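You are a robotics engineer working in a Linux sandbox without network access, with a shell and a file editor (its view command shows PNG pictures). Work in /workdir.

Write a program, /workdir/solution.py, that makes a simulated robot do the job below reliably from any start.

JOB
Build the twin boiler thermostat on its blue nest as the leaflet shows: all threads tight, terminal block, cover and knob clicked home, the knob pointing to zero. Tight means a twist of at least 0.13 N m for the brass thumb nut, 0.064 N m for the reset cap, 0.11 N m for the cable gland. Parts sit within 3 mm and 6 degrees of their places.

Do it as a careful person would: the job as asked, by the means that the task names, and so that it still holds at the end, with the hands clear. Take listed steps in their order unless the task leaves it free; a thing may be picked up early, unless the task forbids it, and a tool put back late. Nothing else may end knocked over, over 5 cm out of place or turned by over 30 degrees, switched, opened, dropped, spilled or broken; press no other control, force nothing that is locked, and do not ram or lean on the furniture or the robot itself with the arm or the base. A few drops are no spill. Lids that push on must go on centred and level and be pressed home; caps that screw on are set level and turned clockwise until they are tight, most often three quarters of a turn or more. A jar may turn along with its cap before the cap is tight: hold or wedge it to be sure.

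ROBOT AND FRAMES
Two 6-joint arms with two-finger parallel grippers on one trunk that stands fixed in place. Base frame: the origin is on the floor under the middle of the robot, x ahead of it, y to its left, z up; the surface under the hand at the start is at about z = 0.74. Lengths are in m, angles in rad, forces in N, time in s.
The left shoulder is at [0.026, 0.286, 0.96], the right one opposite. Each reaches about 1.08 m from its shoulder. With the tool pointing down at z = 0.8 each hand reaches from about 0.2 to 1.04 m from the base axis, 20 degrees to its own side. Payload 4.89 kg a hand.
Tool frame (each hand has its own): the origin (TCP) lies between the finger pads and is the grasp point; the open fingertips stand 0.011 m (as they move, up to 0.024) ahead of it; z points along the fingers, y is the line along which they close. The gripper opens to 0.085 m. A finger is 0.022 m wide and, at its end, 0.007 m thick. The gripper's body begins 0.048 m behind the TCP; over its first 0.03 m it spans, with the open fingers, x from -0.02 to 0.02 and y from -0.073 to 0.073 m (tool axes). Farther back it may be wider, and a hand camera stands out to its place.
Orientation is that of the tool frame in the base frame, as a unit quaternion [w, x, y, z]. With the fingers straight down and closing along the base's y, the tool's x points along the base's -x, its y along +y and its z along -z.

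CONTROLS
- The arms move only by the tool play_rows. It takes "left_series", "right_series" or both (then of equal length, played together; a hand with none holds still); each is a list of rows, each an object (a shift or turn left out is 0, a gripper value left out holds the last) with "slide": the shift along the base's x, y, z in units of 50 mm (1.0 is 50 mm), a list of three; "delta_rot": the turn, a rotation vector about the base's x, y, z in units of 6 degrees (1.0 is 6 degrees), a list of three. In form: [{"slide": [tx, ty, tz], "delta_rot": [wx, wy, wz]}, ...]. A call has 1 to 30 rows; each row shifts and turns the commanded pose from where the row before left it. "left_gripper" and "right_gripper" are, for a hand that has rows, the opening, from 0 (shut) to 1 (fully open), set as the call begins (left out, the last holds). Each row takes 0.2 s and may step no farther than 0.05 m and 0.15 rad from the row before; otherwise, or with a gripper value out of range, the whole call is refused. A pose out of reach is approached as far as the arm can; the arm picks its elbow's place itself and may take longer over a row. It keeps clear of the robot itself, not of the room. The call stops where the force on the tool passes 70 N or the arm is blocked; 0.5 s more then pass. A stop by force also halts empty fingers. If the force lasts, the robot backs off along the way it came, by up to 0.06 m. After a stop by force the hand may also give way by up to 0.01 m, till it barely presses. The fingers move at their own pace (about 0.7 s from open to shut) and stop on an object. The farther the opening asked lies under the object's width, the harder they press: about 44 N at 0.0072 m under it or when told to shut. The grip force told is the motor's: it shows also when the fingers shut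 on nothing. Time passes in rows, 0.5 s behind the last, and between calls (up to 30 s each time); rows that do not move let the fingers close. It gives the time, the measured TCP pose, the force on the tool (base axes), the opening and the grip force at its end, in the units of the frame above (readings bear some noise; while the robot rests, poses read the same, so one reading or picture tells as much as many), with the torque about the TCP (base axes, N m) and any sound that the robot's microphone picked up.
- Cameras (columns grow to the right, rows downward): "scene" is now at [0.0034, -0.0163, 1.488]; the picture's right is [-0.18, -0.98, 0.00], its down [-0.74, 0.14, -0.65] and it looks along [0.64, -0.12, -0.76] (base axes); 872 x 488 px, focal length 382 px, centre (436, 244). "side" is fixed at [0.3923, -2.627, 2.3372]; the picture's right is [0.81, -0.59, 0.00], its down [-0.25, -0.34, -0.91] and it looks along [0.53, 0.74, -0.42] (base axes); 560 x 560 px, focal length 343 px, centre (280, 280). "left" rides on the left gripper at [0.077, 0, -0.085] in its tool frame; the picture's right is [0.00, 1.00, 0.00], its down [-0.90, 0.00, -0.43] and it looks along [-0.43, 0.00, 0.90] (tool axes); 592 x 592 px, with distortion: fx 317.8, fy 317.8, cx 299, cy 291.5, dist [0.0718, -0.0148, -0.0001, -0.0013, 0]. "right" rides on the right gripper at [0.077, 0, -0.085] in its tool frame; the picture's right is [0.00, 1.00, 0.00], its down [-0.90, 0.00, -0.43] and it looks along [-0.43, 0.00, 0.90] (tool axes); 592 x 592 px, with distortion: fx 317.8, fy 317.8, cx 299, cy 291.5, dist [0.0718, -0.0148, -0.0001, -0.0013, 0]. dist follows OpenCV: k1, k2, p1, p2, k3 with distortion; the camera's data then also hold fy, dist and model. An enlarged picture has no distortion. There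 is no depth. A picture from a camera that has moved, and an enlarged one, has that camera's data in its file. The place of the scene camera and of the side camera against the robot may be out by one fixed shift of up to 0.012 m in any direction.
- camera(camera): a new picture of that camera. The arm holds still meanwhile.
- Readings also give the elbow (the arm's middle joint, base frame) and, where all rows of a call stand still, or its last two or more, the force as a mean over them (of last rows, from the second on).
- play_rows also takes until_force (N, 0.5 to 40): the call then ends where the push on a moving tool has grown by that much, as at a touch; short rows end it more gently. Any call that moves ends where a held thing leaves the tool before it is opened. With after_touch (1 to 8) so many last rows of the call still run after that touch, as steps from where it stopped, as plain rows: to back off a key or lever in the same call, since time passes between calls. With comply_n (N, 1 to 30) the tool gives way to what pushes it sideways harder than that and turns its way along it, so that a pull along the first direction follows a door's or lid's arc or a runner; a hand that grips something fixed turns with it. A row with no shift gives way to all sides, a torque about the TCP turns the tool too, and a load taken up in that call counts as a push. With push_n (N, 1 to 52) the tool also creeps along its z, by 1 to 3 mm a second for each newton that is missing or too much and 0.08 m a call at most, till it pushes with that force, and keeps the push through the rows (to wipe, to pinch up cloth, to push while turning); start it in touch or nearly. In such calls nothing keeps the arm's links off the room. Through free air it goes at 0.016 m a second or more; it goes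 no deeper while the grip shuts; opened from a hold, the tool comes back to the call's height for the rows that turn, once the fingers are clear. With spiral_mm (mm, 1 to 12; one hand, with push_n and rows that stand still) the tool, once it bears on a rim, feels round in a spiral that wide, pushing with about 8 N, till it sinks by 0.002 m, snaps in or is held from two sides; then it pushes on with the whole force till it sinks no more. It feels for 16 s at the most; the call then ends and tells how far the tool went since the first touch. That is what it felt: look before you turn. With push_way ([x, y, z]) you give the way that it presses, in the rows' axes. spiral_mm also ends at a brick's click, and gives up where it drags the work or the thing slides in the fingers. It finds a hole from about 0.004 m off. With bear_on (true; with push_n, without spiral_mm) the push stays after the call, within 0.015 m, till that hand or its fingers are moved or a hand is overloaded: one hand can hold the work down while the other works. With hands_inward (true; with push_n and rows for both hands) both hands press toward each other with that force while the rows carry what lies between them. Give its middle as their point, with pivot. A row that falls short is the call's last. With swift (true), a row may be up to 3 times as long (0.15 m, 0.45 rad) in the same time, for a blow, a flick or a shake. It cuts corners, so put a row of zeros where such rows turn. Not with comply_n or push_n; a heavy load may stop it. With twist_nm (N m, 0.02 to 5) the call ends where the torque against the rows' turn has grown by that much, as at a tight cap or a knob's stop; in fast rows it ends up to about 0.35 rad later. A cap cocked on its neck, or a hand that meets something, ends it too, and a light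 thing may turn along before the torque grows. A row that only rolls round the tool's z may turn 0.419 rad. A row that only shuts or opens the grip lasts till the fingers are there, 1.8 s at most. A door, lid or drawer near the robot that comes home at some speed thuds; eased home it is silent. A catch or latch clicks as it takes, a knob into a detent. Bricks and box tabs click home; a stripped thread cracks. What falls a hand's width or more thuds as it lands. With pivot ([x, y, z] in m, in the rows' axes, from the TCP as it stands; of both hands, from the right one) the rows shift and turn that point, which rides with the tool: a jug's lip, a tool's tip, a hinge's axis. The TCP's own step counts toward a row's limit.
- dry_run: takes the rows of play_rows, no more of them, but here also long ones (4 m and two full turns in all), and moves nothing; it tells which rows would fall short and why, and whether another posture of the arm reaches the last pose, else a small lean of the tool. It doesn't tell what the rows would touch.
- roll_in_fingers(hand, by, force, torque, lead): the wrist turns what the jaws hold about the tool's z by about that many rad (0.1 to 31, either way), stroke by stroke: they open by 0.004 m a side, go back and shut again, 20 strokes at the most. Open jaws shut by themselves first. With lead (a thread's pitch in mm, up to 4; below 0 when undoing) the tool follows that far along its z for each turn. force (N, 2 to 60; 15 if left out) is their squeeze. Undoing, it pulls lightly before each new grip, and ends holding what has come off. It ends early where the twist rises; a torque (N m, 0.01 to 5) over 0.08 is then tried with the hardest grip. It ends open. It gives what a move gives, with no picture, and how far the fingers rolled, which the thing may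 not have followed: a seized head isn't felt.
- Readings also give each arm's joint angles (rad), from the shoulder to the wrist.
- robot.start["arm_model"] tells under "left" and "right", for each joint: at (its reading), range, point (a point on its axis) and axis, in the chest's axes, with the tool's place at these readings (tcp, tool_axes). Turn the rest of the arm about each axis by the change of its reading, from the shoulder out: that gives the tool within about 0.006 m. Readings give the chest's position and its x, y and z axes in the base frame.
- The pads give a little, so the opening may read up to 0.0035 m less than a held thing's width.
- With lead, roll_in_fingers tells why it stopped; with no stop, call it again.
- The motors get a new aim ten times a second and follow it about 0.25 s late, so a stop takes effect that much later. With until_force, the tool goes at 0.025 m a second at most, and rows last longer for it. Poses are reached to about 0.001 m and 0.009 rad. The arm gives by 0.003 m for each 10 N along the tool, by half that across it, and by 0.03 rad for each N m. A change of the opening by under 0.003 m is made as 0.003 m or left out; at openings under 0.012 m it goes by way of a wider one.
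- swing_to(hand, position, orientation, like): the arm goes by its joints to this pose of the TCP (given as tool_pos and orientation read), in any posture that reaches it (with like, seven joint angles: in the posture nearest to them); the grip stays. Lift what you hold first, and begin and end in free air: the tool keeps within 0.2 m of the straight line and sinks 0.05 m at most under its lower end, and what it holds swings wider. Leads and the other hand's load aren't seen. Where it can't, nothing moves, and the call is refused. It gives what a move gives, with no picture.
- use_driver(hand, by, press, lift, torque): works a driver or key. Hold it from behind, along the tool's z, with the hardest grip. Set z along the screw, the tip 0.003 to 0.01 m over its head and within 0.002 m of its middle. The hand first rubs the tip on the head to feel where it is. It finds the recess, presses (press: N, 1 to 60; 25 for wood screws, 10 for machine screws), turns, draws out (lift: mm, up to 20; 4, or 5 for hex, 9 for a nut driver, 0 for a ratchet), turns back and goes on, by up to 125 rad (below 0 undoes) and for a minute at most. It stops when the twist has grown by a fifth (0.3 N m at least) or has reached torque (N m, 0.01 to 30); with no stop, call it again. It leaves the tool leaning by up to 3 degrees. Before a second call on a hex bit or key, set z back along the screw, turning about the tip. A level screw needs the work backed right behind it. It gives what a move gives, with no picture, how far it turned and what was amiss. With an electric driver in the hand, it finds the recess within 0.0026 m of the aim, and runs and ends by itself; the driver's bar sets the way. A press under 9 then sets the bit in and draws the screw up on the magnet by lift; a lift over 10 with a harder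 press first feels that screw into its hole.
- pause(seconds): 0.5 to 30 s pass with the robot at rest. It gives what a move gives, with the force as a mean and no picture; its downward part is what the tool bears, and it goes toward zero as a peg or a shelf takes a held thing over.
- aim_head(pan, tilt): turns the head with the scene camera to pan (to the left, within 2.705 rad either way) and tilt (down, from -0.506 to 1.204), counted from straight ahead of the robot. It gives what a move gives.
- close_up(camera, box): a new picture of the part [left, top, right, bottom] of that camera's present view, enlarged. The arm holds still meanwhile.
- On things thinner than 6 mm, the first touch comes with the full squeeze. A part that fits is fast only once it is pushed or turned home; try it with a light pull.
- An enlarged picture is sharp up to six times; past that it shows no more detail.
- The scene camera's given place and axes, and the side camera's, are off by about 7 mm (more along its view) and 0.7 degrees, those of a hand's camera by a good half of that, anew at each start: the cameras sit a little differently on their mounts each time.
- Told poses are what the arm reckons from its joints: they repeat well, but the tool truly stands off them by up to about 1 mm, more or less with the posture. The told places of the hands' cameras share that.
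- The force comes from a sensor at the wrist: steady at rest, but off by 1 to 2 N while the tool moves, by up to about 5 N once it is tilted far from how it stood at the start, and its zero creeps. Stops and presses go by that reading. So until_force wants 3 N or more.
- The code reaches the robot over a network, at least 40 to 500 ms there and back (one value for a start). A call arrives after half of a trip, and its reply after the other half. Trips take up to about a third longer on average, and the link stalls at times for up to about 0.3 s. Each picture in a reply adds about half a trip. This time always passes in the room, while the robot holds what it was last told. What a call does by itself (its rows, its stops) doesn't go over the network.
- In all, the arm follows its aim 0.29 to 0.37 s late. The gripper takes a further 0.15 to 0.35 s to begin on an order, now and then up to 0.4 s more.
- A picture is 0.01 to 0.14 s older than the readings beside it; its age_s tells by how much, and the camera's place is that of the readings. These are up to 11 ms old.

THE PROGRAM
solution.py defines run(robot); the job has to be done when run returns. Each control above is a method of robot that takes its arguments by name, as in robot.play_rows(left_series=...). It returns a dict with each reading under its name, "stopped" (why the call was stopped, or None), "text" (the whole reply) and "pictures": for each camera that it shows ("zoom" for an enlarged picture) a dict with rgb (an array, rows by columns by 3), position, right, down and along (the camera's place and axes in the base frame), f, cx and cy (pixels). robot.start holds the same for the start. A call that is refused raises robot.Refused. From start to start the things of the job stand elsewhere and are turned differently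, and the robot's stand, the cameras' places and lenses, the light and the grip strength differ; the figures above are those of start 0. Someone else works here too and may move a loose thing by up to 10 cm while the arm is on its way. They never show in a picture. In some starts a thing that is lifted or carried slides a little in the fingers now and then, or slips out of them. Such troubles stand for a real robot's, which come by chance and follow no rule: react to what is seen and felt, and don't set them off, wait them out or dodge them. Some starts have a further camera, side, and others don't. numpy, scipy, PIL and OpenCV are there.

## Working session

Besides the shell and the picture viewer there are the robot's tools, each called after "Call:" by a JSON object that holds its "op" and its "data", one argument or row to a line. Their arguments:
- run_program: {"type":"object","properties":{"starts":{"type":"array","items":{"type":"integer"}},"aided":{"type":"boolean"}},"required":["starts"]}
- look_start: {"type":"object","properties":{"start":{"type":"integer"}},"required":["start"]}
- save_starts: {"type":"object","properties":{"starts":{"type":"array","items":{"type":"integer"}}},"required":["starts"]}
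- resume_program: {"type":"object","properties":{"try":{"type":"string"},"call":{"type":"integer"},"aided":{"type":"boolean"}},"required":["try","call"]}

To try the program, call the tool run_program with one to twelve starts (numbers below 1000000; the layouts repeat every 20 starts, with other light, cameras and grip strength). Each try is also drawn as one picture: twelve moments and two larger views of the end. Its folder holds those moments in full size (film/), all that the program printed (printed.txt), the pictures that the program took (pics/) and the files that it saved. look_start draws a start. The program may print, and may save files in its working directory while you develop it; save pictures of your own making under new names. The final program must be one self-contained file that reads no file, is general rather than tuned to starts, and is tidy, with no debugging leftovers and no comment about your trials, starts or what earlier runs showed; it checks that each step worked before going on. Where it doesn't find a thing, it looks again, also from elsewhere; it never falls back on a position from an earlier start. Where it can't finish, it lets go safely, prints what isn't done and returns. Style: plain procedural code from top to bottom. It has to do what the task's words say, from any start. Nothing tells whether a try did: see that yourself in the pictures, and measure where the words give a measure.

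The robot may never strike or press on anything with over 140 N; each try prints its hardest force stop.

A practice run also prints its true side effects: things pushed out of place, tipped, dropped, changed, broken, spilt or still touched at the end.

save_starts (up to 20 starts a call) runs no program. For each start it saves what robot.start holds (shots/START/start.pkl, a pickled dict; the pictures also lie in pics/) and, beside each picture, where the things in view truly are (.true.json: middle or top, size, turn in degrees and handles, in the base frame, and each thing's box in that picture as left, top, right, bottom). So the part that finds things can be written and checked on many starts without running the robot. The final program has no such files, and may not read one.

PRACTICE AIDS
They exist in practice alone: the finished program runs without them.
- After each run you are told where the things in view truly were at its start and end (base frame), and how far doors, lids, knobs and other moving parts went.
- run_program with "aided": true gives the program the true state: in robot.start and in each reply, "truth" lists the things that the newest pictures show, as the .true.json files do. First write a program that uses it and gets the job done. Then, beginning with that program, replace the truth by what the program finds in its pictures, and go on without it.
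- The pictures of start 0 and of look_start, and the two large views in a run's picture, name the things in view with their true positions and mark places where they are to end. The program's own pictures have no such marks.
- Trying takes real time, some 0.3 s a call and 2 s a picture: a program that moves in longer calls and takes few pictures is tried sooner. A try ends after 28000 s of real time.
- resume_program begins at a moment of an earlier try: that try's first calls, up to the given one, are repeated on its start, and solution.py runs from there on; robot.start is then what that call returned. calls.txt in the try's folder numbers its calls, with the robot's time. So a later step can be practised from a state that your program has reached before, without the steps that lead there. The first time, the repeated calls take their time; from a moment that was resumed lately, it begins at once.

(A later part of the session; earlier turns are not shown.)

```bash
cd /workdir && cat src/25_kinds.py src/55_bench.py && cat dev/harness.py
```

```text
# ---------------------------------------------------------------- what is known about each kind of part


def tilted(degrees):
    """The direction, in a round part's frame, that points up when it leans by so much."""
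    return np.sin(np.radians(degrees)), 0, np.cos(np.radians(degrees))


def pinch(width, x0, x1, z0, z1, aims=(0,), place=np.eye(4), makeshift=False):
    """Two faces that the pads can press on, across the y of place; aims are places along its x.
    A makeshift one only serves to get a part out of an awkward place."""
    x, z = np.meshgrid(np.linspace(x0, x1, int((x1 - x0) / 2) + 1), np.linspace(z0, z1, int(z1 - z0) + 2))
    return SimpleNamespace(width=width, patch=np.column_stack([x.ravel(), 0 * x.ravel(), z.ravel()]), aims=aims, place=place,
                           makeshift=makeshift)


def flatwise(z0, z1, x0, x1, y0, y1, aims=(0,)):
    """A makeshift pinch on a part's top and bottom faces."""
    return pinch(z1 - z0, x0, x1, y0, y1, aims, frame(turn([-np.pi / 2, 0, 0]), (0, 0, (z0 + z1) / 2 * MM)), True)


def kind_of(name, model, turns, mark, pinches, rests=((0, 0, 1),), lean=0.0, flips=(), stands=((0, 0, 1),), holders=(), body=None):
    """turns: in how many ways it is the same about its z.
    mark: colour, size and places of what gives it away in a picture. body: the same, for when that is hidden.
    rests, lean: how it is likely to lie. flips: turns that look much alike. stands, holders: where it can be put down."""
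    marks = [(colour, size * MM, np.array(points) * MM) for colour, size, *points in filter(None, (mark, body))]
    return SimpleNamespace(name=name, model=model, round=turns == ROUND, marks=marks,
                           turns=np.array([at(yaw=2 * np.pi * i / turns) for i in range(turns)]), pinches=pinches, grasps=None,
                           rests=unit(rests), lean=lean, flips=np.radians([(0, 0, 0), *flips]), stands=unit(stands), holders=holders,
                           sides=resting_sides(model))


ROUND, END_FOR_END = 24, [(0, 0, 180)]
ACROSS, UPRIGHT_OR_SIDE = at(yaw=np.pi / 2), [(0, 0, 1), (1, 0, 0)]
OVER_THE_RIM = [frame(turn([side * np.pi / 2, 0, 0]), (0, 0, 35.6 * MM)) for side in (-1, 1)]
KINDS = {kind.name: kind for kind in (
    kind_of('terminal', TERMINAL, 2, ('blue', 14, (0, 0, 8)),
            [pinch(40, -7, 7, 1, 14.6), pinch(16, -19, 19, 1, 14.6, (0, -14, 14), ACROSS), flatwise(0, 16.2, -4, 4, -18, 18)],
            stands=UPRIGHT_OR_SIDE),
    kind_of('cap', CAP, ROUND, ('red', 16, (0, 0, 8)), [pinch(20.8, 0, 0, 0, 15), flatwise(0, 15.4, -7, 7, -7, 7)], stands=UPRIGHT_OR_SIDE),
    kind_of('blade', BLADE, 2, ('copper', 14, (0, 0, 3)),
            [pinch(17, -22, 22, 0, 8.2, (0, -12, 12)), pinch(44, -8, 8, 0, 8.2, place=ACROSS), flatwise(0, 8.2, -22, 22, -8.5, 8.5)],
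            stands=[(0, 0, 1), (0, 1, 0)]),
    kind_of('pin', PIN, ROUND, ('red', 9, (0, 0, 16)),
            [pinch(11.6, 0, 0, 13.1, 20.8), pinch(4.9, 0, 0, 2, 12, makeshift=True), flatwise(0, 20.8, 0, 0, -0.5, 0.5)],
            stands=[tilted(74), tilted(90)], holders=[('pin cups', at(0, y, 11.9)) for y in (-25, 25)]),
    kind_of('spring', SPRING, ROUND, ('green', 8, (0, 0, 7)), [pinch(9.6, 0, 0, 0, 13.3), flatwise(0, 13.3, -3.4, 3.4, -3.4, 3.4)],
            holders=[('spring pegs', at(x, 0, 2.8)) for x in (-25, 25)]),
    kind_of('nut', NUT, ROUND, ('brass', 14, (0, 0, 5)), [pinch(19.7, 0, 0, 1.5, 10.2), flatwise(0, 10.5, -6.5, 6.5, -6.5, 6.5)],
            stands=UPRIGHT_OR_SIDE),
    kind_of('chassis', CHASSIS, 1, ('brass', 5, (48, 0, 60)),
            [pinch(42.2, -20, -4, 4, 19.5, [-12]), pinch(58, -80, 80, 0, 4, (0, -45, 45), makeshift=True),
             *[pinch(7.7, 0, 0, 25, 54, place=at(x) @ ACROSS, makeshift=True) for x in POSTS],
             *[pinch(22.2, 0, 0, 4, 19.5, place=at(-12, y) @ ACROSS, makeshift=True) for y in (-18, 18)]],
            lean=0.3, flips=END_FOR_END, body=('steel', 30, (-50, 0, 2), (0, 0, 2), (50, 0, 2))),
    kind_of('bridge', BRIDGE, 1, ('red', 6, (24, 0, 19)),
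            [pinch(31.2, -40, 40, 0, 8.3, (0, -15, 15, -30, 30)), pinch(31.2, -70, 70, 0, 2.2, (-55, 55, -70, 70), makeshift=True),
             pinch(5.8, 0, 0, 10, 34, place=at(-24) @ ACROSS, makeshift=True), pinch(53.7, 0, 0, 10, 27, place=ACROSS, makeshift=True),
             flatwise(0, 8.3, -40, 40, -15.6, 15.6), flatwise(0, 2.2, -70, 70, -15.6, 15.6, (-58, 58))],
            lean=0.6, flips=END_FOR_END, body=('steel', 20, (-40, 0, 1), (0, 0, 1), (40, 0, 1))),
    kind_of('cover', COVER, 1, ('grey', 45, (-40, 0, 36), (0, 0, 36), (40, 0, 36)),
            [pinch(58, -88, 88, 0, 71, (0, -30, 30, -55, 55)), *[pinch(71.2, -88, 88, 16, 29, (0, -30, 30), place) for place in OVER_THE_RIM]],
            rests=[(0, 1, 0), (0, -1, 0), (0, 0, 1)], flips=[(0, 0, 180), (180, 0, 0), (0, 180, 0)],
            stands=[(0, 0, 1), (1, 0, 0), (-1, 0, 0), (0, 1, 0), (0, -1, 0)]),
    kind_of('deck', DECK, 1, ('cream', 25, (0, 0, 7)),
            [pinch(48, -22, 22, 0, 10, (0, -10, 10)), pinch(44, -24, 24, 0, 10, (0, -10, 10), ACROSS), flatwise(0, 10, -22, 22, -24, 24)],
            lean=0.4, flips=END_FOR_END, stands=[(0, 0, 1), (0, 1, 0), (0, -1, 0)]),
    kind_of('sensor', SENSOR, ROUND, ('copper', 5, (0, 0, 10), (0, 0, 21), (0, 0, 32)),
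            [pinch(36, 0, 0, 66.5, 72.6), pinch(6.5, 0, 0, 18, 39, makeshift=True)],
            rests=[tilted(77)], lean=1.5, stands=[tilted(76.5)], holders=[('rack', at(x, 0, 6.5)) for x in (-35, 35)],
            body=('steel', 25, (0, 0, 70))),
    kind_of('gland', GLAND, ROUND, ('white', 18, (0, 0, 17)), [pinch(22.8, 0, 0, 14, 24.3), flatwise(0, 29.1, -3, 3, -3, 3)],
            rests=[tilted(91)], lean=0.7, flips=[(0, 0, 20), (0, 0, 40)], stands=[tilted(91), (0, 0, 1)],
            holders=[('gland ring', at(0, 0, 4.7))]),
    kind_of('knob', KNOB, 1, ('dark', 22, (0, 0, 10)),
            [*[pinch(28.3, 0, 0, 0, 20.5, place=at(yaw=yaw)) for yaw in (0, -0.6, 0.6)], flatwise(0, 21.2, -10, 10, -10, 10),
             *[pinch(29, 0, 0, 0, 20.5, place=at(yaw=yaw), makeshift=True) for yaw in (-1.2, 1.2)]],
            stands=[(0, 0, 1), (1, 0, 0), (-1, 0, 0)]),
    kind_of('bezel', BEZEL, ROUND, (None, 10, (0, 0, 4)), [pinch(44, 0, 0, 0, 7.2), flatwise(0, 7.2, -15, 15, -15, 15)],
            body=('steel', 12, (0, 19, 4), (19, 0, 4), (-19, 0, 4))))}
REVERSIBLE, LAID_ON = ('spring', 'bezel'), ('deck', 'pin', 'blade', 'spring', 'bridge', 'bezel')

# Turns (degrees) that leave a part's outline as it is, so that only its details tell them apart.
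ALIKE = {'terminal': [(0, roll, 0) for roll in (90, 180, 270)], 'blade': [(180, 0, 0)], 'nut': [(180, 0, 0)], 'cap': [(180, 0, 0)],
         'knob': [way for yaw in range(0, 360, 5) for way in ((0, 0, yaw), turn(UP * np.radians(yaw / 2)) @ (180, 0, 0))]}

# The leaflet's steps: the kind of part and its seat in the frame of the chassis, which lies on the nest's towers.
ON_NEST = at(0, 0, 72)
STEPS = [('chassis', at()),
         *[('sensor', at(x, 0, -58.5)) for x in SWITCHES],
         *[('deck', at(x, 0, 19.5)) for x in SWITCHES],
         *[('pin', at(x, 0, 17.3)) for x in SWITCHES],
         *[('blade', at(x, 0, 38)) for x in SWITCHES],
         *[('spring', at(x + 16, 0, 39.5)) for x in SWITCHES],
         ('terminal', at(71, 0, 4)),
         ('bridge', at(-12, 0, 54.2)),
         *[('nut', at(x, 0, 57.8)) for x in POSTS],
         ('cover', at(0, 0, 4)),
         ('gland', at(65, 0, 71.3)),
         ('cap', at(12, 0, 75.2)),
         ('bezel', at(-36, 0, 75.2)),
         ('knob', at(-36, 0, 77.6, np.pi))]

# Threads: turns, pitch (mm) and the twist that counts as tight (N m). Clicks: how high (mm) the part stands before it is pressed.
THREADS = {'nut': (6, 0.8, 0.13), 'gland': (3, 1.2, 0.11), 'cap': (3, 1.0, 0.064)}
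CLICKS = {'terminal': 2.6, 'cover': 0.6, 'knob': 2.8}


# ---------------------------------------------------------------- the bench and the cameras' true places


def find_nest(view):
    """The nest's pose from one picture, or None."""
    x, y = np.meshgrid(np.arange(0.2, 1.2, 0.004), np.arange(-0.9, 0.9, 0.004))
    places, blue = np.stack([x, y, np.full_like(x, cell.table + 0.02)], axis=-1), colour_maps(view)[COLOURS.index('blue')] / np.float32(100)
    uv, fits = pixels(view, apply(inverse(eye_pose(view)), places)), [(0.28, None)]
    density = lookup(blue, np.clip(uv / 2, -1, 1000)) * inside(view, uv)
    density = cv2.GaussianBlur(density, (0, 0), 8) - cv2.GaussianBlur(density, (0, 0), 24)
    for _ in range(4):
        seed = places.reshape(-1, 3)[density.argmax()] - 0.02 * UP
        density[np.linalg.norm(places - seed, axis=-1) < 0.15] = -1
        poses = [frame(turn(UP * yaw), seed) for yaw in np.radians(np.arange(-170, -10, 4))]
        pose, _ = fit_pose(NEST, best_shift(NEST, poses, [view], 0.05, 0.005), [view], 8 * MM, [0.01, 0.01, 0.0001, 0.001, 0.001, 0.05])
        free, score = fit_pose(NEST, pose, [view], 3 * MM, [0.01] * 3 + [0.02] * 3)
        uv = sampled_skin(view, NEST, free, [])[0]
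        fits.append((score * lookup(blue, uv[None] / 2).mean() if len(uv) else 0, pose))
    return max(fits, key=lambda fit: fit[0])[1]


def set_nest(pose):
    cell.nest = pose
    cell.fixtures = {name: (model, pose @ place) for name, (model, place) in FIXTURES.items()}
    cell.walls = [(LEAFLET_ROOM, pose), (BACK_PANEL, pose)]


def fixture_edges(view, nest, reach, loosely):
    """The edges that a picture shows of the fixtures; loosely: after fitting them to this picture alone."""
    shown = [(model, place) for model, place in FIXTURES.values() if share_in_view(view, model, nest @ place) > 0.3]
    if loosely and shown:
        things = [(model, nest @ place) for model, place in shown]
        pivot = frame(pos=np.mean([pose[:3, 3] for _, pose in things], axis=0))
        motion, score = fit_group(things, pivot, [view], reach, [0.01] * 3 + [0.02] * 3)
        nest, reach, shown = motion @ nest, 0.7 * MM, shown * int(score > 0.35)
    matches = [(match_edges(view, model, nest @ place, reach), place) for model, place in shown]
    return [SimpleNamespace(**vars(match), place=place) for match, place in matches if match]


def calibrate(hand, views):
    """Find where the hand's camera sits on its mount, from its pictures of the fixtures, and put their places right.
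    Gives the nest's pose, the errors of the wrist's joints, and how well the pictures bear that out."""
    spread = np.array([0.006] * 3 + [0.008] * 3 + [0.02, 0.02, 0.0005, 0.0005, 0.0005, 0.03] + [0.003] * 2)

    def locate(x, match):
        return inverse(bent(hand, match.view.tool, x[12:]) @ CAMERA_MOUNT @ twist(x[:6])) @ cell.nest @ twist(x[6:12]) @ match.place

    x, MOUNT_ERROR[hand] = np.zeros(14), np.eye(4)
    for reach in (None, 6, 3, 1.4, 0.7):
        matches, loosely = [], reach is None or reach > 2
        for view in views:
            if reach:
                matches += fixture_edges(view, cell.nest @ twist(x[6:12]), reach * MM, loosely)
            elif share_in_view(view, NEST, cell.nest) > 0.6:
                matches += fixture_edges(view, best_shift(NEST, [cell.nest], [view], 0.03, 0.003), 6 * MM, True)
        if not matches:
            return cell.nest, x[12:], 0.0
        for width in (20, 8, 3, 1.5) if loosely else (reach / 2.2,):
            x = solve(matches, locate, x, spread, width * MM)
        MOUNT_ERROR[hand] = twist(x[:6])
        for view in views:
            view.told = bent(hand, view.tool, x[12:]) @ CAMERA_MOUNT
    return cell.nest @ twist(x[6:12]), x[12:], edge_score(matches, lambda match: locate(x, match))


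def balance(hand, views):
    """Note how the holders' cream looks to this camera."""
    samples = []
    for view in views:
        for model, pose in cell.fixtures.values():
            uv, colours = sampled_skin(view, model, pose, [])
            columns, rows = np.round(uv[colours == 'cream']).astype(int).T
            samples.append(view.rgb[rows, columns].astype(float))
        view.cache.pop('colours', None)
    samples = np.concatenate(samples)
    clear = samples[(samples.max(axis=1) < 250) & (samples.min(axis=1) > 90)]
    if len(clear) > 50:
        CREAM[hand] = np.median(clear / clear[:, 1:2], axis=0) * np.median(samples[:, 1])


def find_leaflet(views):
    """The pose of the leaflet's stand."""
    pose = cell.nest @ at(0, 245)
    for x, y, yaw in ((20, 8, 2.5), (4, 2, 0.5)):
        poses = [pose @ at(i * x, j * y, 0, np.radians(k * yaw)) for i in range(-10, 11) for j in range(-8, 9) for k in range(-8, 9)]
        pose = ranked(LEAFLET_FOOT, poses, views, y * MM, stride=2)[0]
    return ranked(LEAFLET, [pose @ at(x) for x in range(-48, 49, 3)], views, 5 * MM)[0]

# ================================================================ DEV HARNESS
import os, sys, pickle, time, glob
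sys.path.insert(0,'/workdir/dev')
np.set_printoptions(precision=2,suppress=True,linewidth=170)
_src=open('/workdir/dev/env.py').read(); exec(_src[_src.index('def overlay'):_src.index('def rectify')])
H=SimpleNamespace(cmd={},n=0,t=0,log=open('log.txt','w'),pic=0,start=int(os.getcwd().split('start')[-1].split('_')[0]),t0=time.time(),last=None)
os.makedirs('ov',exist_ok=True); os.makedirs('vw',exist_ok=True)
_print=print
def print(*a,**k):
    _print(*a,**k); _print(*a,file=H.log,flush=True)
def log(*a): _print(*a,file=H.log,flush=True)
_order=order
def order(name,**a):
    hh=a.get('hand') or a.get('camera') or ('left' if 'left_series' in a else 'right')
    raw=lambda:frame(Rotation.from_quat(np.roll(cell.reading[hh+'_orientation'],-1)).as_matrix(),cell.reading[hh+'_tool_pos'])
    if hh in SIDE and hh not in H.cmd: H.cmd[hh]=raw()
    r=_order(name,**a); err=''
    if hh in SIDE:
        for row in a.get(hh+'_series',[]): H.cmd[hh]=frame(turn(np.radians(6*np.array(row.get('delta_rot',[0,0,0.]))))@H.cmd[hh][:3,:3],H.cmd[hh][:3,3]+.05*np.array(row.get('slide',[0,0,0.])))
        err=f"e{(raw()-H.cmd[hh])[:3,3]*1000}{np.degrees(rotvec(raw()[:3,:3]@H.cmd[hh][:3,:3].T))}"
        if r['stopped'] or 'push_n' in a or name=='roll_in_fingers' or np.linalg.norm((raw()-H.cmd[hh])[:3,3])>.005: H.cmd[hh]=raw(); err+='!'
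        if name=='close_up': log('      pic',err)
    H.n+=1; H.t=r.get('t',H.t); H.last=r
    if name!='close_up':
        h=a.get('hand') or ('left' if 'left_series' in a else 'right')
        rest={k:(len(v) if k.endswith('series') else round(v,3) if isinstance(v,float) else v) for k,v in a.items()}
        extra={k:v for k,v in r.items() if not k.startswith(('left','right','chest','head','pictures','text','truth')) and k!='t' and v}
        p=apply(inverse(cell.nest),tool(h)[:3,3])*1000 if cell.nest is not None else 0
        log(f"    #{H.n} {H.t:.1f} {name} {rest} -> {p} F{np.array(r[h+'_ft_force']).round(1)} Tz{r[h+'_wrist_torque'][2]:.3f} gap{finger_gap(h):.1f} g{r[h+'_gripper_force']:.0f} {err}",{k:str(v)[:90] for k,v in extra.items()} or '')
        if name!='play_rows' or 'push_n' in a or 'twist_nm' in a or 'ound' in r['text'] or ('!' in err and not r['stopped']): log('       |',' / '.join(l for l in r['text'].split('\n') if not l.startswith(('left_','right_','chest','head','t:','truth')))[:700])
    return r
MODELS={id(k.model):n for n,k in KINDS.items()}; MODELS.update({id(m):n for n,(m,_) in FIXTURES.items()})
def delta(new,old,model):
    d=(apply(new,model.middle)-apply(old,model.middle))*1000; return f"d{d} r{np.degrees(rotvec(new[:3,:3]@old[:3,:3].T))}"
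def snap(tag,view,items,others=()):
    im=overlay(view,items,None,420,others,k=1,rad=9); cv2.putText(im,f'{H.n} {tag}',(3,14),0,.5,(0,255,255),1,cv2.LINE_AA)
    H.pic+=1; cv2.imwrite(f'ov/{H.n:04d}_{H.pic:04d}_{tag.split()[0]}.jpg',im,[cv2.IMWRITE_JPEG_QUALITY,85])
def dump(tag,**kw):
    def enc(x):
        if isinstance(x,SimpleNamespace) and hasattr(x,'rgb'):
            return dict(view=1,png=cv2.imencode('.jpg',x.rgb[...,::-1],[cv2.IMWRITE_JPEG_QUALITY,97,cv2.IMWRITE_JPEG_SAMPLING_FACTOR,cv2.IMWRITE_JPEG_SAMPLING_FACTOR_444])[1],f=x.f,centre=x.centre,told=x.told,camera=x.camera,blockers=enc(x.blockers),tool=getattr(x,'tool',None),gap=finger_gap(x.camera) if x.camera in SIDE else 0)
        if isinstance(x,SimpleNamespace) and hasattr(x,'slabs'): return ('model',MODELS.get(id(x),'leaflet' if x is LEAFLET else 'panel' if x is BACK_PANEL else 'room' if x is LEAFLET_ROOM else 'gripper'))
        if isinstance(x,(list,tuple)): return [enc(y) for y in x]
        return x
    pickle.dump(dict({k:enc(v) for k,v in kw.items()},mount=dict(MOUNT_ERROR),cream=dict(CREAM),nest=cell.nest),open(f'vw/{H.n:04d}_{H.pic:04d}_{tag}.pkl','wb'))
def where(kind,pose):
    q=inverse(cell.nest)@pose; return f"{(apply(q,kind.model.middle)*1000).round(0)} up{q[2,:3].round(2)}"
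def stamp(): return f"[{H.n} t{H.t:.0f} r{time.time()-H.t0:.0f}]"
def wrap():
    def deco(g):
        name=g.__name__[2:]; f=globals()[name]
        def w(*a,**k): return g(f,*a,**k)
        globals()[name]=w
    return deco
def caller(k=3): return sys._getframe(k).f_code.co_name
def parts_state(): return [{**{k:v for k,v in vars(p).items() if k!='trace'},'kind':p.kind.name} for p in cell.parts]
H.quiet=False
@wrap()
def w_refit(f,kind,pose,views,reach,spread,others=()):
    new,s=f(kind,pose,views,reach,spread,others); ride=views[-1].told is CAMERA_MOUNT
    log(f"      fit {kind.name}{' in hand' if ride else ''} v{len(views)} {delta(new,pose,kind.model)} s{s:.2f}"+(f" at {apply(new,kind.model.middle)*1000}" if ride else ''))
    if not H.quiet:
        snap(f"{kind.name}{' hand' if ride else ''} {s:.2f}",views[-1],[(kind.model,new)],others); dump(kind.name,views=views,pose=pose,new=new,others=others,ride=ride)
    return new,s
@wrap()
def w_fit_group(f,things,pivot,views,reach,spread,others=()):
    m,s=f(things,pivot,views,reach,spread,others)
    if caller()!='fit_pose':
        log(f"      group v{len(views)} d{(apply(m,pivot[:3,3])-pivot[:3,3])*1000} r{np.degrees(rotvec(m[:3,:3]))} s{s:.2f}")
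        snap(f'group {s:.2f}',views[-1],[(a,m@b) for a,b in things]); dump('group',views=views,things=things,pivot=pivot,motion=m)
    elif caller(4)=='look_in_hand': H.scores.append(s)
    return m,s
@wrap()
def w_picture_in_hand(f,part):
    H.view=f(part); return H.view
@wrap()
def w_look_in_hand(f,part):
    H.scores=[]; old,trace=part.in_hand,part.trace; H.view=None; s=f(part); pads=at(z=fingertip(part.width)-3); sh=(part.in_hand@inverse(old)@pads-pads)[:3,3]/MM
    msg=f"      in hand {part.kind.name} {s} scores {np.array(H.scores)} pads{sh} r{np.degrees(rotvec(part.in_hand[:3,:3]@old[:3,:3].T))} n{len(trace.points)}{'' if trace is not part.kind.model else ' MODEL'} gap{finger_gap(part.hand):.1f}"
    (print if not s or old is not part.in_hand else log)(msg)
    if H.view is not None: snap(f'trace {part.kind.name} {s}',H.view,[(trace,part.in_hand)]); dump('trace',views=[H.view],kind=part.kind.name,old=old,new=part.in_hand,width=part.width)
    return s
@wrap()
def w_plan_push(f,part,things):
    m=f(part,things); print(' ',stamp(),'PUSH',part.kind.name,where(part.kind,part.pose),m and (m.hand,m.start[:3,2].round(2),(cell.nest[:3,:3].T@m.shift*1000).round())); return m
@wrap()
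def w_travel(f,hand,goal,gap=None):
    n=H.n; r=f(hand,goal,gap)
    if not r: print('      travel failed',hand,caller(3),H.n-n,'calls',H.last and H.n>n and (H.last['stopped'] or H.last['text'][:160]))
    return r
@wrap()
def w_plan_move(f,part,goals,things):
    t=time.time(); m=f(part,goals,things)
    tl=lambda T:f"{np.degrees(np.arccos(min(1,-T[2,2]))):.0f}"
    if m is None: print(' ',stamp(),'NO PLAN',part.kind.name,where(part.kind,part.pose),f'{time.time()-t:.0f}s'); dump('noplan',parts=parts_state(),leaflet=cell.walls[0][1],index=[p is part for p in cell.parts].index(True))
    else: print(f"  {stamp()} {part.kind.name} {where(part.kind,part.pose)} {m.hand} w{m.width:.0f} z{apply(inverse(part.pose)@m.take,[0,0,fingertip(m.width)*MM])[2]*1000:.1f} {tl(m.take)}>{tl(m.wanted@inverse(part.pose)@m.take)} way{m.way[2]:.1f} to {'SEAT' if m.target.seat else m.target.base or where(part.kind,m.target.pose)} {time.time()-t:.0f}s")
    return m
@wrap()
def w_take(f,part,plan):
    r=f(part,plan)
    if not r: print('   ',stamp(),'TAKE FAILED',part.kind.name,'lost' if part.pose is None else 'held' if cell.held else 'replan')
    return r
@wrap()
def w_put(f,part,plan):
    r=f(part,plan)
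    if not r: print('   ',stamp(),'PUT FAILED',part.kind.name,'lost' if part.pose is None else 'held' if cell.held else 'down')
    return r
@wrap()
def w_height_over(f,part,wanted):
    h=f(part,wanted); H.heights.append(round(h,2)); return h
@wrap()
def w_insert(f,part,wanted,plan):
    H.heights=[]; n=H.n; r=f(part,wanted,plan); off=(tool(part.hand)@part.in_hand-wanted)[:2,3]*1000
    (log if r and H.n-n<2 and not plan.target.seat else print)(f"      insert {part.kind.name} {r} h{list(dict.fromkeys(map(float,H.heights)))} off{off} calls{H.n-n}"); return r
@wrap()
def w_tighten(f,part,place,least):
    n=H.n; r=f(part,place,least); print(f"      tighten {part.kind.name} {r:.3f} calls{H.n-n}"); return r
@wrap()
def w_spin(f,hand,by,rest=0,**k):
    r=f(hand,by,rest,**k)
    if 'twist_nm' in k: H.turned=getattr(H,'turned',0)+r
    return r
@wrap()
def w_screw_down(f,part):
    H.turned=0; r=f(part); print(f"      screw {part.kind.name} {r} turned {H.turned:.2f}"); return r
@wrap()
def w_stayed(f,part,wanted,exactly):
    r=f(part,wanted,exactly); (log if r else print)(f"      stayed {part.kind.name} {r}",delta(part.pose,wanted,part.kind.model) if r else '',[s for s in cell.sounds if s]); return r
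@wrap()
def w_search(f,kind,views,low,high,known,anyhow=False):
    t=time.time(); r=f(kind,views,low,high,known,anyhow)
    (log if r and not H.surveyed and r.edges>.5 else print)(f"      search {kind.name}{' anyhow' if anyhow else ''} {time.time()-t:.0f}s",f"e{r.edges:.2f} c{r.colours:.2f} {where(kind,r.pose)}" if r else None)
    if r:
        m=kind.model; v=max(views_of(m,r.pose,views),key=lambda v:len(sampled_skin(v,m,r.pose,known)[0])/len(m.skin)+share_in_view(v,m,r.pose))
        H.pic+=1; cv2.imwrite(f'ov/{H.n:04d}_{H.pic:04d}_search.jpg',overlay(v,[(m,r.pose)],1.3,420,known,rad=9),[cv2.IMWRITE_JPEG_QUALITY,85])
    return r
H.surveyed=False
@wrap()
def w_take_stock(f,views,low,high,wanted=None):
    dump('stock',views=views,low=low,high=high,parts=parts_state(),leaflet=cell.walls[0][1],wanted=wanted and wanted.kind.name,offset=dict(cell.offset))
    before=[p.pose for p in cell.parts]; H.quiet=True; f(views,low,high,wanted); H.quiet=False
    for p,b in zip(cell.parts,before):
        if b is not None and (p.pose is None or apart(p.kind,p.pose,b)>2*MM): print('      stock:',p.kind.name,'was',where(p.kind,b),'now',p.pose is not None and where(p.kind,p.pose))
@wrap()
def w_look_for(f,part):
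    print('   ',stamp(),'LOOK FOR',part.kind.name,part.last is not None and where(part.kind,part.last),'tumbled'*part.tumbled); f(part)
    print('   ',stamp(),'->',part.pose is not None and where(part.kind,part.pose))
@wrap()
def w_set_aside(f,part):
    print('   ',stamp(),'SET ASIDE',part.kind.name,f'gap{finger_gap(part.hand):.1f}'); f(part)
@wrap()
def w_press_on(f,part,place):
    print('   ',stamp(),'PRESS ON',part.kind.name); f(part,place)
@wrap()
def w_calibrate(f,hand,views):
    r=f(hand,views); print('calibrate',hand,len(views),f'{r[2]:.2f}',np.degrees(r[1]),MOUNT_ERROR[hand][:3,3]*1000,np.degrees(rotvec(MOUNT_ERROR[hand][:3,:3]))); return r
@wrap()
def w_next_move(f,parts,seat):
    checkpoint()
    if H.t>H.limit or os.path.exists('/workdir/STOP'): raise SystemExit('time guard')
    return f(parts,seat)
H.limit=2600
def checkpoint():
    st={k:v for k,v in vars(cell).items() if k not in('robot','parts','walls','fixtures','reading')}
    st['parts']=parts_state(); st['leaflet']=cell.walls[0][1]
    os.makedirs('/workdir/keep/ck',exist_ok=True); pickle.dump((st,dict(MOUNT_ERROR),dict(CREAM),H.n),open(f'/workdir/keep/ck/{H.start}_{H.t:.2f}.pkl','wb'))
    log(f'CHECKPOINT call {H.n} t {H.t:.2f}')
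def restore(robot):
    H.t=robot.start['t']
    if H.t==0: return False
    f=min(glob.glob(f'/workdir/keep/ck/{H.start}_*.pkl'),key=lambda f:abs(float(f.split('_')[-1][:-4])-H.t)); print('restore',f,H.t)
    st,m,c,H.n=pickle.load(open(f,'rb')); MOUNT_ERROR.update(m); CREAM.update(c); lf=st.pop('leaflet'); parts=st.pop('parts'); vars(cell).update(st); set_nest(cell.nest)
    cell.walls=[(LEAFLET,lf),(BACK_PANEL,cell.nest)]; cell.parts=[SimpleNamespace(**{**vars(new_part(None)),**p,'kind':KINDS[p['kind']]}) for p in parts]
    return True
def rss():
    import resource; return resource.getrusage(resource.RUSAGE_SELF).ru_maxrss//1024
@wrap()
def w_survey_bench(f):
    r=restore(cell.robot) or f(); H.skip=sum(p.seated for p in cell.parts); H.surveyed=True
    print(stamp(),'surveyed',r,'missing',[p.kind.name for p in cell.parts if p.pose is None],'rss',rss(),'nest',cell.nest[:3,3],np.degrees(rotvec(cell.nest[:3,:3]))[2].round(1)); return r
@wrap()
def w_build_in(f,kind,seat):
    if H.skip: H.skip-=1; return True
    for _ in range(2):
        try: return f(kind,seat)
        except Exception:
            import traceback; print('EXCEPTION',traceback.format_exc())
            if cell.held is not None: set_aside(cell.held)
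    return False
@wrap()
def w_run(f,robot):
    try: f(robot)
    except SystemExit as e: print('ABORT',e)
    print(stamp(),'end rss',rss())
# ---- practice drops
import random
H.chaos={}; H.doom=None; H.rng=random.Random(H.start); H.only=None
_take2=take
def take(part,plan):
    p=H.chaos.get(H.start,0); H.doom=None
    if isinstance(p,dict): p=p.get(part.kind.name,0)
    if H.rng.random()<p*0.4**getattr(part,'doomed',0): H.doom=H.rng.randrange(3,34)
    return _take2(part,plan)
@wrap()
def w_play(f,hand,poses,gap=None,**options):
    p=cell.held
    if p is not None and H.doom is not None and not options and gap is None and sys._getframe(2).f_code.co_name in('withdraw','travel'):
        poses=list(poses); H.doom-=len(poses)
        if H.doom<0:
            k=len(poses)+H.doom; H.doom=None; p.doomed=getattr(p,'doomed',0)+1
            if k>0 and not f(hand,poses[:k]): return False
            print('   ',stamp(),'PRACTICE DROP',p.kind.name,where(p.kind,tool(hand)@p.in_hand))
            f(hand,[tool(hand)],p.width+7); f(hand,[tool(hand)],0); return False
    return f(hand,poses,gap,**options)
```

```bash
cd /workdir && cat src/60_plan.py
```

```text
# ---------------------------------------------------------------- choosing grasps and places to put things down

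FIELD_LOW, FIELD_STEP, FIELD_SIZE = np.array([-76.0, 0.0, -170.0]), np.array([1.0, 0.5, 1.0]), np.array([194, 184, 208])
ROOMY = 10.0


def padded_boxes(gap, closed):
    """The gripper's boxes, with a safety margin around all but the fingers."""
    boxes = gripper_boxes(gap, closed)
    boxes[2:] += [-2, 2, -2, 2, -2, 2]
    return boxes


@lru_cache(maxsize=3)
def gripper_field(gap, closed):
    """Distances, in tenths of a millimetre, from all that the gripper sweeps as it comes in along its z and closes."""
    grid = [low + step * np.arange(size) for low, step, size in zip(FIELD_LOW, FIELD_STEP, FIELD_SIZE)]
    field = np.full(FIELD_SIZE, 10 * ROOMY, np.int8)
    for x0, x1, y0, y1, _, z1 in padded_boxes(gap, closed):
        x, y, z = (np.clip(10 * np.maximum(low - values, values - high), -50, 10 * ROOMY).astype(np.int8)
                   for values, low, high in zip(grid, (x0, y0, -1000), (x1, y1, z1)))
        np.minimum(field, np.maximum(np.maximum(x[:, None, None], y[:, None]), z), out=field)
    return field


def room_for_gripper(tools, gap, closed, points):
    """For each tool pose, how far (mm) the gripper stays from these points on its way in."""
    field, room = gripper_field(gap, closed), np.full(len(tools), ROOMY)
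    if not len(points):
        return room
    scale, points = (1 / (MM * FIELD_STEP)), np.column_stack([points, np.ones(len(points))]).T.astype(np.float32)
    for first in range(0, len(tools), 20):
        local = (np.linalg.inv(tools[first:first + 20])[:, :3] * scale[:, None]).astype(np.float32) @ points
        np.abs(local[:, 1], out=local[:, 1])
        x, y, z = (np.clip(local[:, i] + np.float32(0.5 - FIELD_LOW[i] / FIELD_STEP[i]), 0, FIELD_SIZE[i] - 1).astype(np.int32)
                   for i in range(3))
        room[first:first + 20] = field.take((x * FIELD_SIZE[1] + y) * FIELD_SIZE[2] + z).min(axis=1) / 10
    return room


def room_over_table(tools, gap, closed):
    """For each tool pose, how far (mm) the gripper stays above the bench."""
    boxes, up = padded_boxes(gap, closed), tools[:, 2, None, :3]
    lowest = np.minimum(up[..., 0] * boxes[:, 0], up[..., 0] * boxes[:, 1]) - np.abs(up[..., 1]) * boxes[:, 3] + up[..., 2] * boxes[:, 5]
    return (tools[:, 2, 3] - cell.table) / MM + lowest.min(axis=1)


def points_near(things, place, reach):
    """Surface points of these things within reach of a place, thinned out with the distance."""
    points = np.concatenate([np.zeros((0, 3))] + [apply(pose, model.cloud) for model, pose in things])
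    distance = np.linalg.norm(points - place, axis=1)
    points, size = points[distance < reach], np.where(distance < 0.06, 1.5 * MM, 5 * MM)[distance < reach]
    points, size = points[np.argsort(-points[:, 2])], size[np.argsort(-points[:, 2])]
    cells = (points / size[:, None] + 2000).astype(np.int64) @ [1, 2 ** 14, 2 ** 28]
    return points[np.unique(cells, return_index=True)[1]]


def pinch_grasps(kind, spot):
    """Tool poses that take a part by one of its pinches, in the part's frame: (pose, cost, lean away from the part's z)."""
    found = []
    for tilt, roll, aim in product(np.radians([-7, 7, *range(-180, 180, 15)]), (0,) if kind.round else (0, np.pi), spot.aims):
        rot = turn([0, tilt, 0]) @ DOWN @ turn([0, 0, roll])
        middle = np.array([aim, 0, spot.patch[:, 2].mean()])
        local = (spot.patch - middle) @ rot
        square = abs(np.sin(2 * tilt)) < 0.01
        depths = (3.5, 4.5, 5.5, 6.5, 8, 10, 13, 17, 22, 28) if square else (3.7, 4.5, 6.5, 9, 13, 18, 26)
        for side in (0,) if square or spot.width > 50 else (0, -6, 6):
            under = local[np.abs(local[:, 0] - side) < 10.1]
            for depth in (12, 20) if spot.width > 50 else depths:
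                tip = under[:, 2].min() + depth
                pressed = under[under[:, 2] < tip - 0.4]
                if tip < under[:, 2].max() + 8:
                    pose = spot.place @ frame(rot, (middle + rot @ [side, 0, tip - fingertip(spot.width)]) * MM)
                    lever = np.linalg.norm(apply(spot.place, (middle + rot @ pressed.mean(axis=0)) * MM)[:2]) / MM
                    hold = 8 / min(depth, 20) + 5 / np.clip(np.linalg.norm(np.ptp(pressed, axis=0)), 1, 20)
                    lean = np.pi if spot.makeshift else angle(pose[:3, 2], -UP)
                    found.append((pose, hold + lever / 25 + abs(side) / 15 + 4 * spot.makeshift, lean))
    return found


def grasps_of(kind):
    """All grasps of a kind of part in which the gripper touches it with the pads alone."""
    if kind.grasps is None:
        rows = []
        for spot in kind.pinches:
            grasps = pinch_grasps(kind, spot)
            room = room_for_gripper(np.array([g[0] for g in grasps]), spot.width + 6, spot.width + 3, kind.model.cloud)
            rows += [(*grasp, spot.width) for grasp, free in zip(grasps, room) if free >= 0.9]
        kind.grasps = SimpleNamespace(**dict(zip(('poses', 'costs', 'leans', 'widths'), map(np.array, zip(*rows)))))
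    return kind.grasps


def levelled(kind, pose):
    """The same pose, with a round part rolled so that its y lies level, or along the nest's if it stands upright."""
    if not kind.round:
        return pose
    axis = pose[:3, 2]
    y = unit(np.cross(UP, axis)) if abs(axis[2]) < 0.99 else unit(np.cross(axis, cell.nest[:3, 0]))
    return frame(np.column_stack([np.cross(y, axis), y, axis]), pose[:3, 3])


def stop_at(pose, base=None, seat=False, drop=0.0, fall=np.eye(4), slack=0.0, play=6.0):
    """A place for a part. base: the fixture that it is to go into or onto there. drop, fall: how far it may sink, and how it
    tips over, when let go. slack: for the place where it lies now, how deep it may seem to reach into its neighbours.
    play: by how much (mm) the fingers open wider than the part there."""
    return SimpleNamespace(pose=pose, base=base, seat=seat, drop=drop, fall=fall, slack=slack, play=play, costs=None)


def base_things(name):
    """A fixture and the parts that are built onto it."""
    built = [(part.kind.model, part.pose) for part in cell.parts if part.seated and name == 'nest']
    return [cell.fixtures[name], *built] if name else []


def on_nest(part, height=0.0):
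    """Whether a loose part lies on the nest or close up to it, reaching higher than height."""
    points = apply(inverse(cell.nest) @ part.pose, part.kind.model.cloud)
    return np.any((np.abs(points[:, 0]) < 0.112) & (np.abs(points[:, 1]) < 0.046) & (points[:, 2] > height))


def base_of(part):
    """The name of the fixture that a loose part sits in or on, or None."""
    for name, place in part.kind.holders:
        if apart(part.kind, part.pose, cell.fixtures[name][1] @ place) < 8 * MM:
            return name
    return 'nest' if on_nest(part, ON_NEST[2, 3]) else None


def tools_at(kind, grasps, stop):
    """The tool's poses at a stop, for each grasp and each turn of the part."""
    return (levelled(kind, stop.pose) @ kind.turns)[None] @ grasps.poses[:, None]


def rate_stop(kind, grasps, stop, things, maps):
    """Note at a stop, for each hand, grasp and turn of the part, what it costs to be there."""
    poses = tools_at(kind, grasps, stop)
    stop.costs = np.full((2, *poses.shape[:2]), np.inf, np.float32)
    points = points_near(things, apply(stop.pose, kind.model.middle), 0.19 + kind.model.radius)
    most_lean = np.pi if not stop.seat else 0.01 if kind.name in THREADS or kind.name in CLICKS else 0.27
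    lift = frame(np.zeros((3, 3)), max(0.09, (kind.model.high[2] + 0.05) * bool(stop.base)) * UP) - frame(np.zeros((3, 3)))
    for width in np.unique(grasps.widths):
        wanted = (grasps.widths == width) & (grasps.leans <= most_lean)
        i, j = np.nonzero(wanted[:, None] & (poses[..., 2, 2] < -0.45))
        room = room_over_table(poses[i, j], width + stop.play, width + 3)
        i, j, room = i[room > 1], j[room > 1], room[room > 1]
        tools, costs = poses[i, j], []
        for hand in SIDE:
            joints, able, balls = posture(hand, tools)
            able &= posture(hand, tools + lift)[1] & posture(hand, tools @ at(z=-85))[1]
            able &= np.all(balls[..., 2] > maps[1][grid_index(balls)] + ARM_RADIUS + 0.01, axis=1)
            strain = 0.06 * joints[:, 5] ** 2 + 0.3 / np.maximum(joints[:, 2], 0.1) + 2 * np.maximum(joints[:, 2] - 2.3, 0)
            costs.append(np.where(able, strain + 3 * (1 + tools[:, 2, 2]) + 0.1 * (hand != cell.working), np.inf))
        sight = tools[:, None, :3] @ np.linspace([0.008, 0, 0.005, 1], [0.055, 0, -0.065, 1], 8)[:, :, None]
        blind = np.any(sight[..., 2, 0] < maps[0][grid_index(sight[..., 0])], axis=1) & (stop.slack > 0)
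        tried = np.isfinite(costs).any(axis=0)
        room[tried] = np.minimum(room[tried], room_for_gripper(tools[tried], width + stop.play, width + 3, points))
        stop.costs[:, i, j] = np.array(costs) + 3 * blind + np.where(room >= stop.play / 5 - 0.2, 1.5 / np.clip(room, 0.3, 7), np.inf)
    stop.costs += 8 * stop.seat * grasps.leans[:, None] + (0.5 + 4 * angle(stop.fall[:3, 2], UP) + stop.drop / MM) * (not stop.base)


def cuts_through(model, points, way, length, graze):
    """Whether a model that goes along way passes through one of these points, farther inside its outline than graze."""
    across = aligning(UP, way).T[:2] * graze
    for shift in (*across, *-across):
        points = points[hidden(model, points + shift, -10 * way)]
    return not hidden(model, points - length * way, -10 * way).all()


def part_passes(model, pose, way, things, margin, length=0.12):
    """Whether a part can go from this pose along way without coming nearer to these things than margin.
    A margin below zero counts from how deep it seems to reach into them already."""
    points = points_near(things, apply(pose, model.middle) + length / 2 * way, model.radius + length / 2 + 0.01)
    points, way = apply(inverse(pose), points), way @ pose[:3, :3]
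    if margin < 0:
        gaps = clearance(model, points, 0.01)
        margin = min(margin, gaps.min(initial=0) + margin / 2)
        if cuts_through(model, points[gaps > MM - margin], way, length, -margin):
            return False
    moved = np.concatenate([points - way * k for k in np.arange(0.003, length, 0.006)])
    return clearance(model, moved, max(margin, 0) + MM).min(initial=1) > margin


def way_out(kind, stop, tool_pose, width, others):
    """A direction in which the gripper can take the part away from a stop (or, turned about, bring it there), or None."""
    back, points = -tool_pose[:3, 2], points_near(others, tool_pose[:3, 3], 0.25)
    flat = unit(back * [1, 1, 0])
    around = [thing for thing in others if not any(thing[1] is pose for _, pose in base_things(stop.base))]
    for way in [UP] + ([back, unit(flat + UP), unit(flat + 0.3 * UP)] if stop.slack and back[2] < 0.98 else []):
        swept = np.array([shifted(tool_pose, way * k) for k in np.arange(0.004, 0.12, 0.006)])
        if room_for_gripper(swept, width + stop.play, width + 3, points).min() > stop.play / 6 - 0.5 \
                and part_passes(kind.model, stop.pose, way, around, -stop.slack if stop.slack else 1.5 * MM):
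            return way
    return None


def free_spots(things):
    """Places on the bench that lie far from everything, in the order of their room; then two that both hands reach."""
    x, y = np.meshgrid(np.arange(-0.46, 0.461, 0.01), np.arange(-0.13, 0.221, 0.01))
    places = apply(cell.nest, np.column_stack([x.ravel(), y.ravel(), 0 * x.ravel()]))
    heights = skylines(things, 0)[0]
    room = cv2.distanceTransform(np.uint8(heights < cell.table + MM), cv2.DIST_L2, 5)[grid_index(places)] * GRID
    room, spots = np.minimum(room, y.ravel() - BENCH_FRONT) - 0.05 * np.abs(x.ravel()), []
    farther = np.max([np.linalg.norm((places - arm_base(hand))[:, :2], axis=1) for hand in SIDE], axis=0)
    for count, merit in ((6, room.copy()), (2, room - np.maximum(farther - 0.82, 0))):
        for _ in range(count):
            spots.append(places[merit.argmax()])
            merit[np.linalg.norm(places - spots[-1], axis=1) < 0.13] = -1
    return spots


def on_bench(model, rot, spot):
    """The pose of a model that is turned by rot and touches the bench with its middle over spot."""
    return frame(rot, spot - (rot @ model.middle) * [1, 1, 0] - (model.corners @ rot[2]).min() * UP)


def bench_stops(kind, things, spots, side, up=None, drop=0.0):
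    """Stops at these spots at which a part lies with this side up, or from which it tips onto that side if up is given."""
    stops, up = [], side if up is None else up
    for spot in spots:
        points = points_near(things, spot, kind.model.radius + 0.03)
        for yaw in [0] if kind.round and abs(up[2]) == 1 else np.arange(0, 2 * np.pi, np.pi / 4):
            rot = cell.nest[:3, :3] @ turn(UP * yaw) @ aligning(side, UP)
            rest, pose = on_bench(kind.model, rot, spot), on_bench(kind.model, rot @ aligning(up, side), spot)
            pivot = kind.model.corners[(kind.model.corners @ up).argmin()]
            pose = shifted(pose, (apply(rest, pivot) - apply(pose, pivot)) * [1, 1, 0])
            if not len(points) or clearance(kind.model, apply(inverse(rest), points), 0.012).min() > 0.01:
                stops.append(stop_at(shifted(pose, drop * UP), drop=drop, fall=rest @ inverse(pose)))
    return stops


def holder_stops(kind, things):
    """Stops at the kind's empty holders."""
    stops = [stop_at(shifted(cell.fixtures[name][1] @ place, 2.5 * MM * UP), name, drop=2.5 * MM) for name, place in kind.holders]
    return [stop for stop in stops if overlap(kind.model, stop.pose, [t for t in things if t is not cell.fixtures[stop.base]]) < 0.5 * MM]


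def upward(kind, direction):
    """A direction in a part's frame, turned about a round part's z to lie toward its x."""
    return np.array([np.hypot(*direction[:2]), 0, direction[2]]) if kind.round else direction


def nearest_side(kind, pose):
    """Of the directions that can point up when a part lies on the bench, the one that is nearest to up in this pose."""
    return upward(kind, kind.sides[(kind.sides @ pose[2, :3]).argmax()])


def sides_for(kind, pose):
    """The sides that a part can be put down on: its stands, and the side that it lies nearest to."""
    nearest = nearest_side(kind, pose)
    return [*kind.stands, *[nearest] * int((kind.stands @ nearest).max() < 0.97)]


def resting_stops(kind, pose, things, spots):
    """Stops at the kind's empty holders and at these spots of the bench."""
    return holder_stops(kind, things) + [stop for side in sides_for(kind, pose) for stop in bench_stops(kind, things, spots, side)]


def tipping_stops(kind, pose, things, spots, side):
    """Stops from which a part, leaning toward how it lies now, tips onto this side when let go."""
    axis = np.cross(side, upward(kind, pose[2, :3]) + np.array([1e-3, 0, 0]))
    ups = np.array([turn(unit(axis) * tilt) @ side for tilt in np.arange(0, np.pi / 2, 0.02)])
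    heights = ((kind.model.skin.mean(axis=0) - kind.model.corners) @ ups.T).max(axis=0)
    brink = np.argmax(np.append(np.diff(heights[3:]), -1) < 0) + 3
    return [stop for share, drop in ((0, 0), (0.4, 0), (0.75, 0), (0.75, 3 * MM))
            for stop in bench_stops(kind, things, spots[:3], side, ups[int(share * brink)], drop)]


def cheapest_chain(kind, stops, goals):
    """The cheapest chain of moves from the first stop to one of the goals: [(from, to, hand, grasp)], and its cost."""
    best = np.array([stop.costs.min(axis=2) for stop in stops], np.float32).reshape(len(stops), -1)
    costs = np.tile(grasps_of(kind).costs, 2).astype(np.float32) + 4
    totals, chains, open_ones = np.where(np.arange(len(stops)) == 0, 0, np.inf), {0: []}, np.ones(len(stops), bool)
    while np.isfinite(totals[open_ones]).any():
        here = np.where(open_ones, totals, np.inf).argmin()
        if any(stops[here] is goal for goal in goals):
            return chains[here], totals[here]
        open_ones[here] = False
        moves = best + (best[here] + costs)
        for there in np.flatnonzero(totals[here] + moves.min(axis=1) < totals):
            totals[there] = totals[here] + moves[there].min()
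            chains[there] = chains[here] + [(stops[here], stops[there], *divmod(moves[there].argmin(), len(costs) // 2))]
    return None, np.inf


def checked_move(kind, chain, things, maps):
    """The first move of a chain if every move's ways in and out are free; what is not free is struck off."""
    moves, grasps = [], grasps_of(kind)
    for source, target, hand, grasp in chain:
        ends, width = [], grasps.widths[grasp]
        for stop in (source, target):
            tools = tools_at(kind, grasps, stop)
            pose = tools[grasp, stop.costs[hand, grasp].argmin()]
            way = way_out(kind, stop, pose, width, things)
            if way is None or clear_pose(list(SIDE)[hand], pose, -pose[:3, 2] if stop is source else UP, width + 6, 0.06, maps) is None:
                alike = (tools[..., :3, 2] @ pose[:3, 2] > 0.995) & (tools[..., :3, 0] @ pose[:3, 0] > 0.96)
                stop.costs[slice(None) if way is None else hand, alike] = np.inf
                return None
            ends.append((pose, way))
        (take, way), (leave, _) = ends
        moves.append(SimpleNamespace(hand=list(SIDE)[hand], width=width, gap=width + source.play, take=take, way=way,
                                     wanted=leave @ inverse(take) @ source.pose, target=target))
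    return moves[0]


def plan_move(part, choices, things):
    """The next move that takes a part toward one of its goals, by way of other stops where need be; or None.
    choices gives lists of goals, the best first."""
    kind, grasps, maps, flight = part.kind, grasps_of(part.kind), skylines(things, 0.005), flight_maps()
    source, between = stop_at(part.pose, base_of(part), slack=1.2 * MM * (1 + part.stuck), play=3.0 if part.stuck else 6.0), []
    rate_stop(kind, grasps, source, things, maps)
    for hand, pose in part.shunned:
        alike = np.abs(np.einsum('gtij,ij->gtj', tools_at(kind, grasps, source)[..., :3, :3], pose[:3, :3])).min(axis=2) > 0.93
        source.costs += 4 * alike * np.where(np.array(list(SIDE)) == hand, 1, 0.5)[:, None, None]
    for goals in choices if np.isfinite(source.costs).any() else ():
        for direct in (True, False) if goals else ():
            between = between or ([] if direct else resting_stops(kind, part.pose, things, free_spots(things)))
            stops = [source, *goals, *between]
            for stop in stops:
                if stop.costs is None:
                    rate_stop(kind, grasps, stop, things, maps)
            for _ in range(60):
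                chain, cost = cheapest_chain(kind, stops, goals)
                if chain is None or direct and cost > 16:
                    break
                move = checked_move(kind, chain, things, flight)
                if move:
                    return move
    return None


def ways_to_seat(part, seat, things):
    """Goals for a part: its seat; failing that, to be tipped onto a side that is no farther from upright, or to lie free."""
    yield [stop_at(seat, 'nest', True)]
    now = upward(part.kind, part.pose[2, :3])
    for side in sorted(sides_for(part.kind, part.pose), key=lambda up: -up[2]):
        if angle(side, now) > 0.15 and (side[2] > now[2] - 0.3 or part.stuck) or on_nest(part):
            yield tipping_stops(part.kind, part.pose, things, free_spots(things), side)


def ways_aside(part, place, things):
    """Goals for a part that is in the way: a holder; failing that, the bench away from place."""
    spots = [spot for spot in free_spots(things) if np.linalg.norm((spot - place)[:2]) > 0.14]
    yield [stop for stop in holder_stops(part.kind, things) if np.linalg.norm((stop.pose[:3, 3] - place)[:2]) > 0.14]
    for side in sides_for(part.kind, part.pose):
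        yield bench_stops(part.kind, things, spots, side)
        yield tipping_stops(part.kind, part.pose, things, spots, side)


def pushing_tools(part):
    """Poses of the shut fingers, at a few heights, in which they would stand inside a part."""
    own = apply(part.pose, part.kind.model.cloud[::3])
    tools = np.array([frame(turn(UP * heading) @ turn([0, tilt, 0]) @ turn([lean, 0, 0]) @ DOWN, own.mean(axis=0))
                      for heading in np.arange(0, 2 * np.pi, np.pi / 8)
                      for tilt, lean in np.radians([(0, 0), (-20, 0), (20, 0), (-40, 0), (40, 0), (-55, 0), (55, 0), (0, 20), (0, -20)])])
    tools[:, :2, 3] -= fingertip(0) * MM * tools[:, :2, 2]
    tools[:, 2, 3] -= room_over_table(tools, 0, 0) * MM
    heights = np.maximum(np.quantile(own[:, 2], [0.15, 0.45, 0.75]) - cell.table, 2 * MM)
    tools = np.concatenate([tools + (frame(pos=height * UP) - np.eye(4)) for height in np.unique(heights)])
    return tools[room_for_gripper(tools, 0, 0, own) < -1.5], own


def plan_push(part, things):
    """A stroke of the shut fingers that pushes a part out of a place where it can't be gripped; or None."""
    (tools, own), model, maps, plans = pushing_tools(part), part.kind.model, skylines(things, 0.005), []
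    points = points_near(things, own.mean(axis=0), 0.3)
    tall = cKDTree(np.concatenate([points[points[:, 2] > own[:, 2].mean()], [own[0] + UP]]))
    for heading in np.arange(0, 2 * np.pi, np.pi / 8):
        way = turn(UP * heading)[:, 0]
        starts, step = tools.copy(), frame(pos=0.002 * way) - np.eye(4)
        for _ in range(int(model.radius / 0.002) + 30):
            starts[room_for_gripper(starts, 0, 0, own) < 1] -= step
        for count in range(0, 25, 3):
            starts = starts[room_for_gripper(starts + count * step, 0, 0, points) >= 0.5]
            shift = 0.002 * count * way
            if not len(starts) or count and not part_passes(model, part.pose, way, things, -1.2 * MM, 0.002 * count + MM):
                break
            for hand in SIDE if count > 3 else ():
                _, able, balls = posture(hand, starts)
                able &= posture(hand, starts + count * step)[1] & posture(hand, (starts + count * step) @ at(z=-100))[1]
                able &= np.all(balls[..., 2] > maps[1][grid_index(balls)] + ARM_RADIUS + 0.02, axis=1)
                gain = min(tall.query(own.mean(axis=0) + shift)[0], 0.08) / 0.02 + (shift @ part.pushed) / 0.05 ** 2 + count / 50
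                plans += [(gain - start[2, 2] - 20 * start[2, 3], hand, start, shift) for start in starts[able]]
    flight = flight_maps()
    for _, hand, start, shift in sorted(plans, key=lambda plan: -plan[0])[:300]:
        entry = clear_pose(hand, start, -start[:3, 2], 0, 0.03, flight)
        if entry is not None:
            return SimpleNamespace(hand=hand, entry=entry, start=start, shift=shift)
    return None


def plan_for_held(part, things):
    """A move that puts the held part down, as it now sits between the fingers, in a holder or on the bench; or None."""
    grasps = SimpleNamespace(poses=inverse(part.in_hand)[None], widths=np.array([part.width]), leans=np.zeros(1))
    stops = resting_stops(part.kind, tool(part.hand) @ part.in_hand, things, free_spots(things))
    maps, hand = skylines(things, 0.005), list(SIDE).index(part.hand)
    for stop in stops:
        rate_stop(part.kind, grasps, stop, things, maps)
    stop = min(stops, key=lambda other: other.costs[hand].min(), default=None)
    if stop is None or np.isinf(stop.costs[hand].min()):
        return None
    return SimpleNamespace(wanted=tools_at(part.kind, grasps, stop)[0, stop.costs[hand, 0].argmin()] @ part.in_hand, target=stop)
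```

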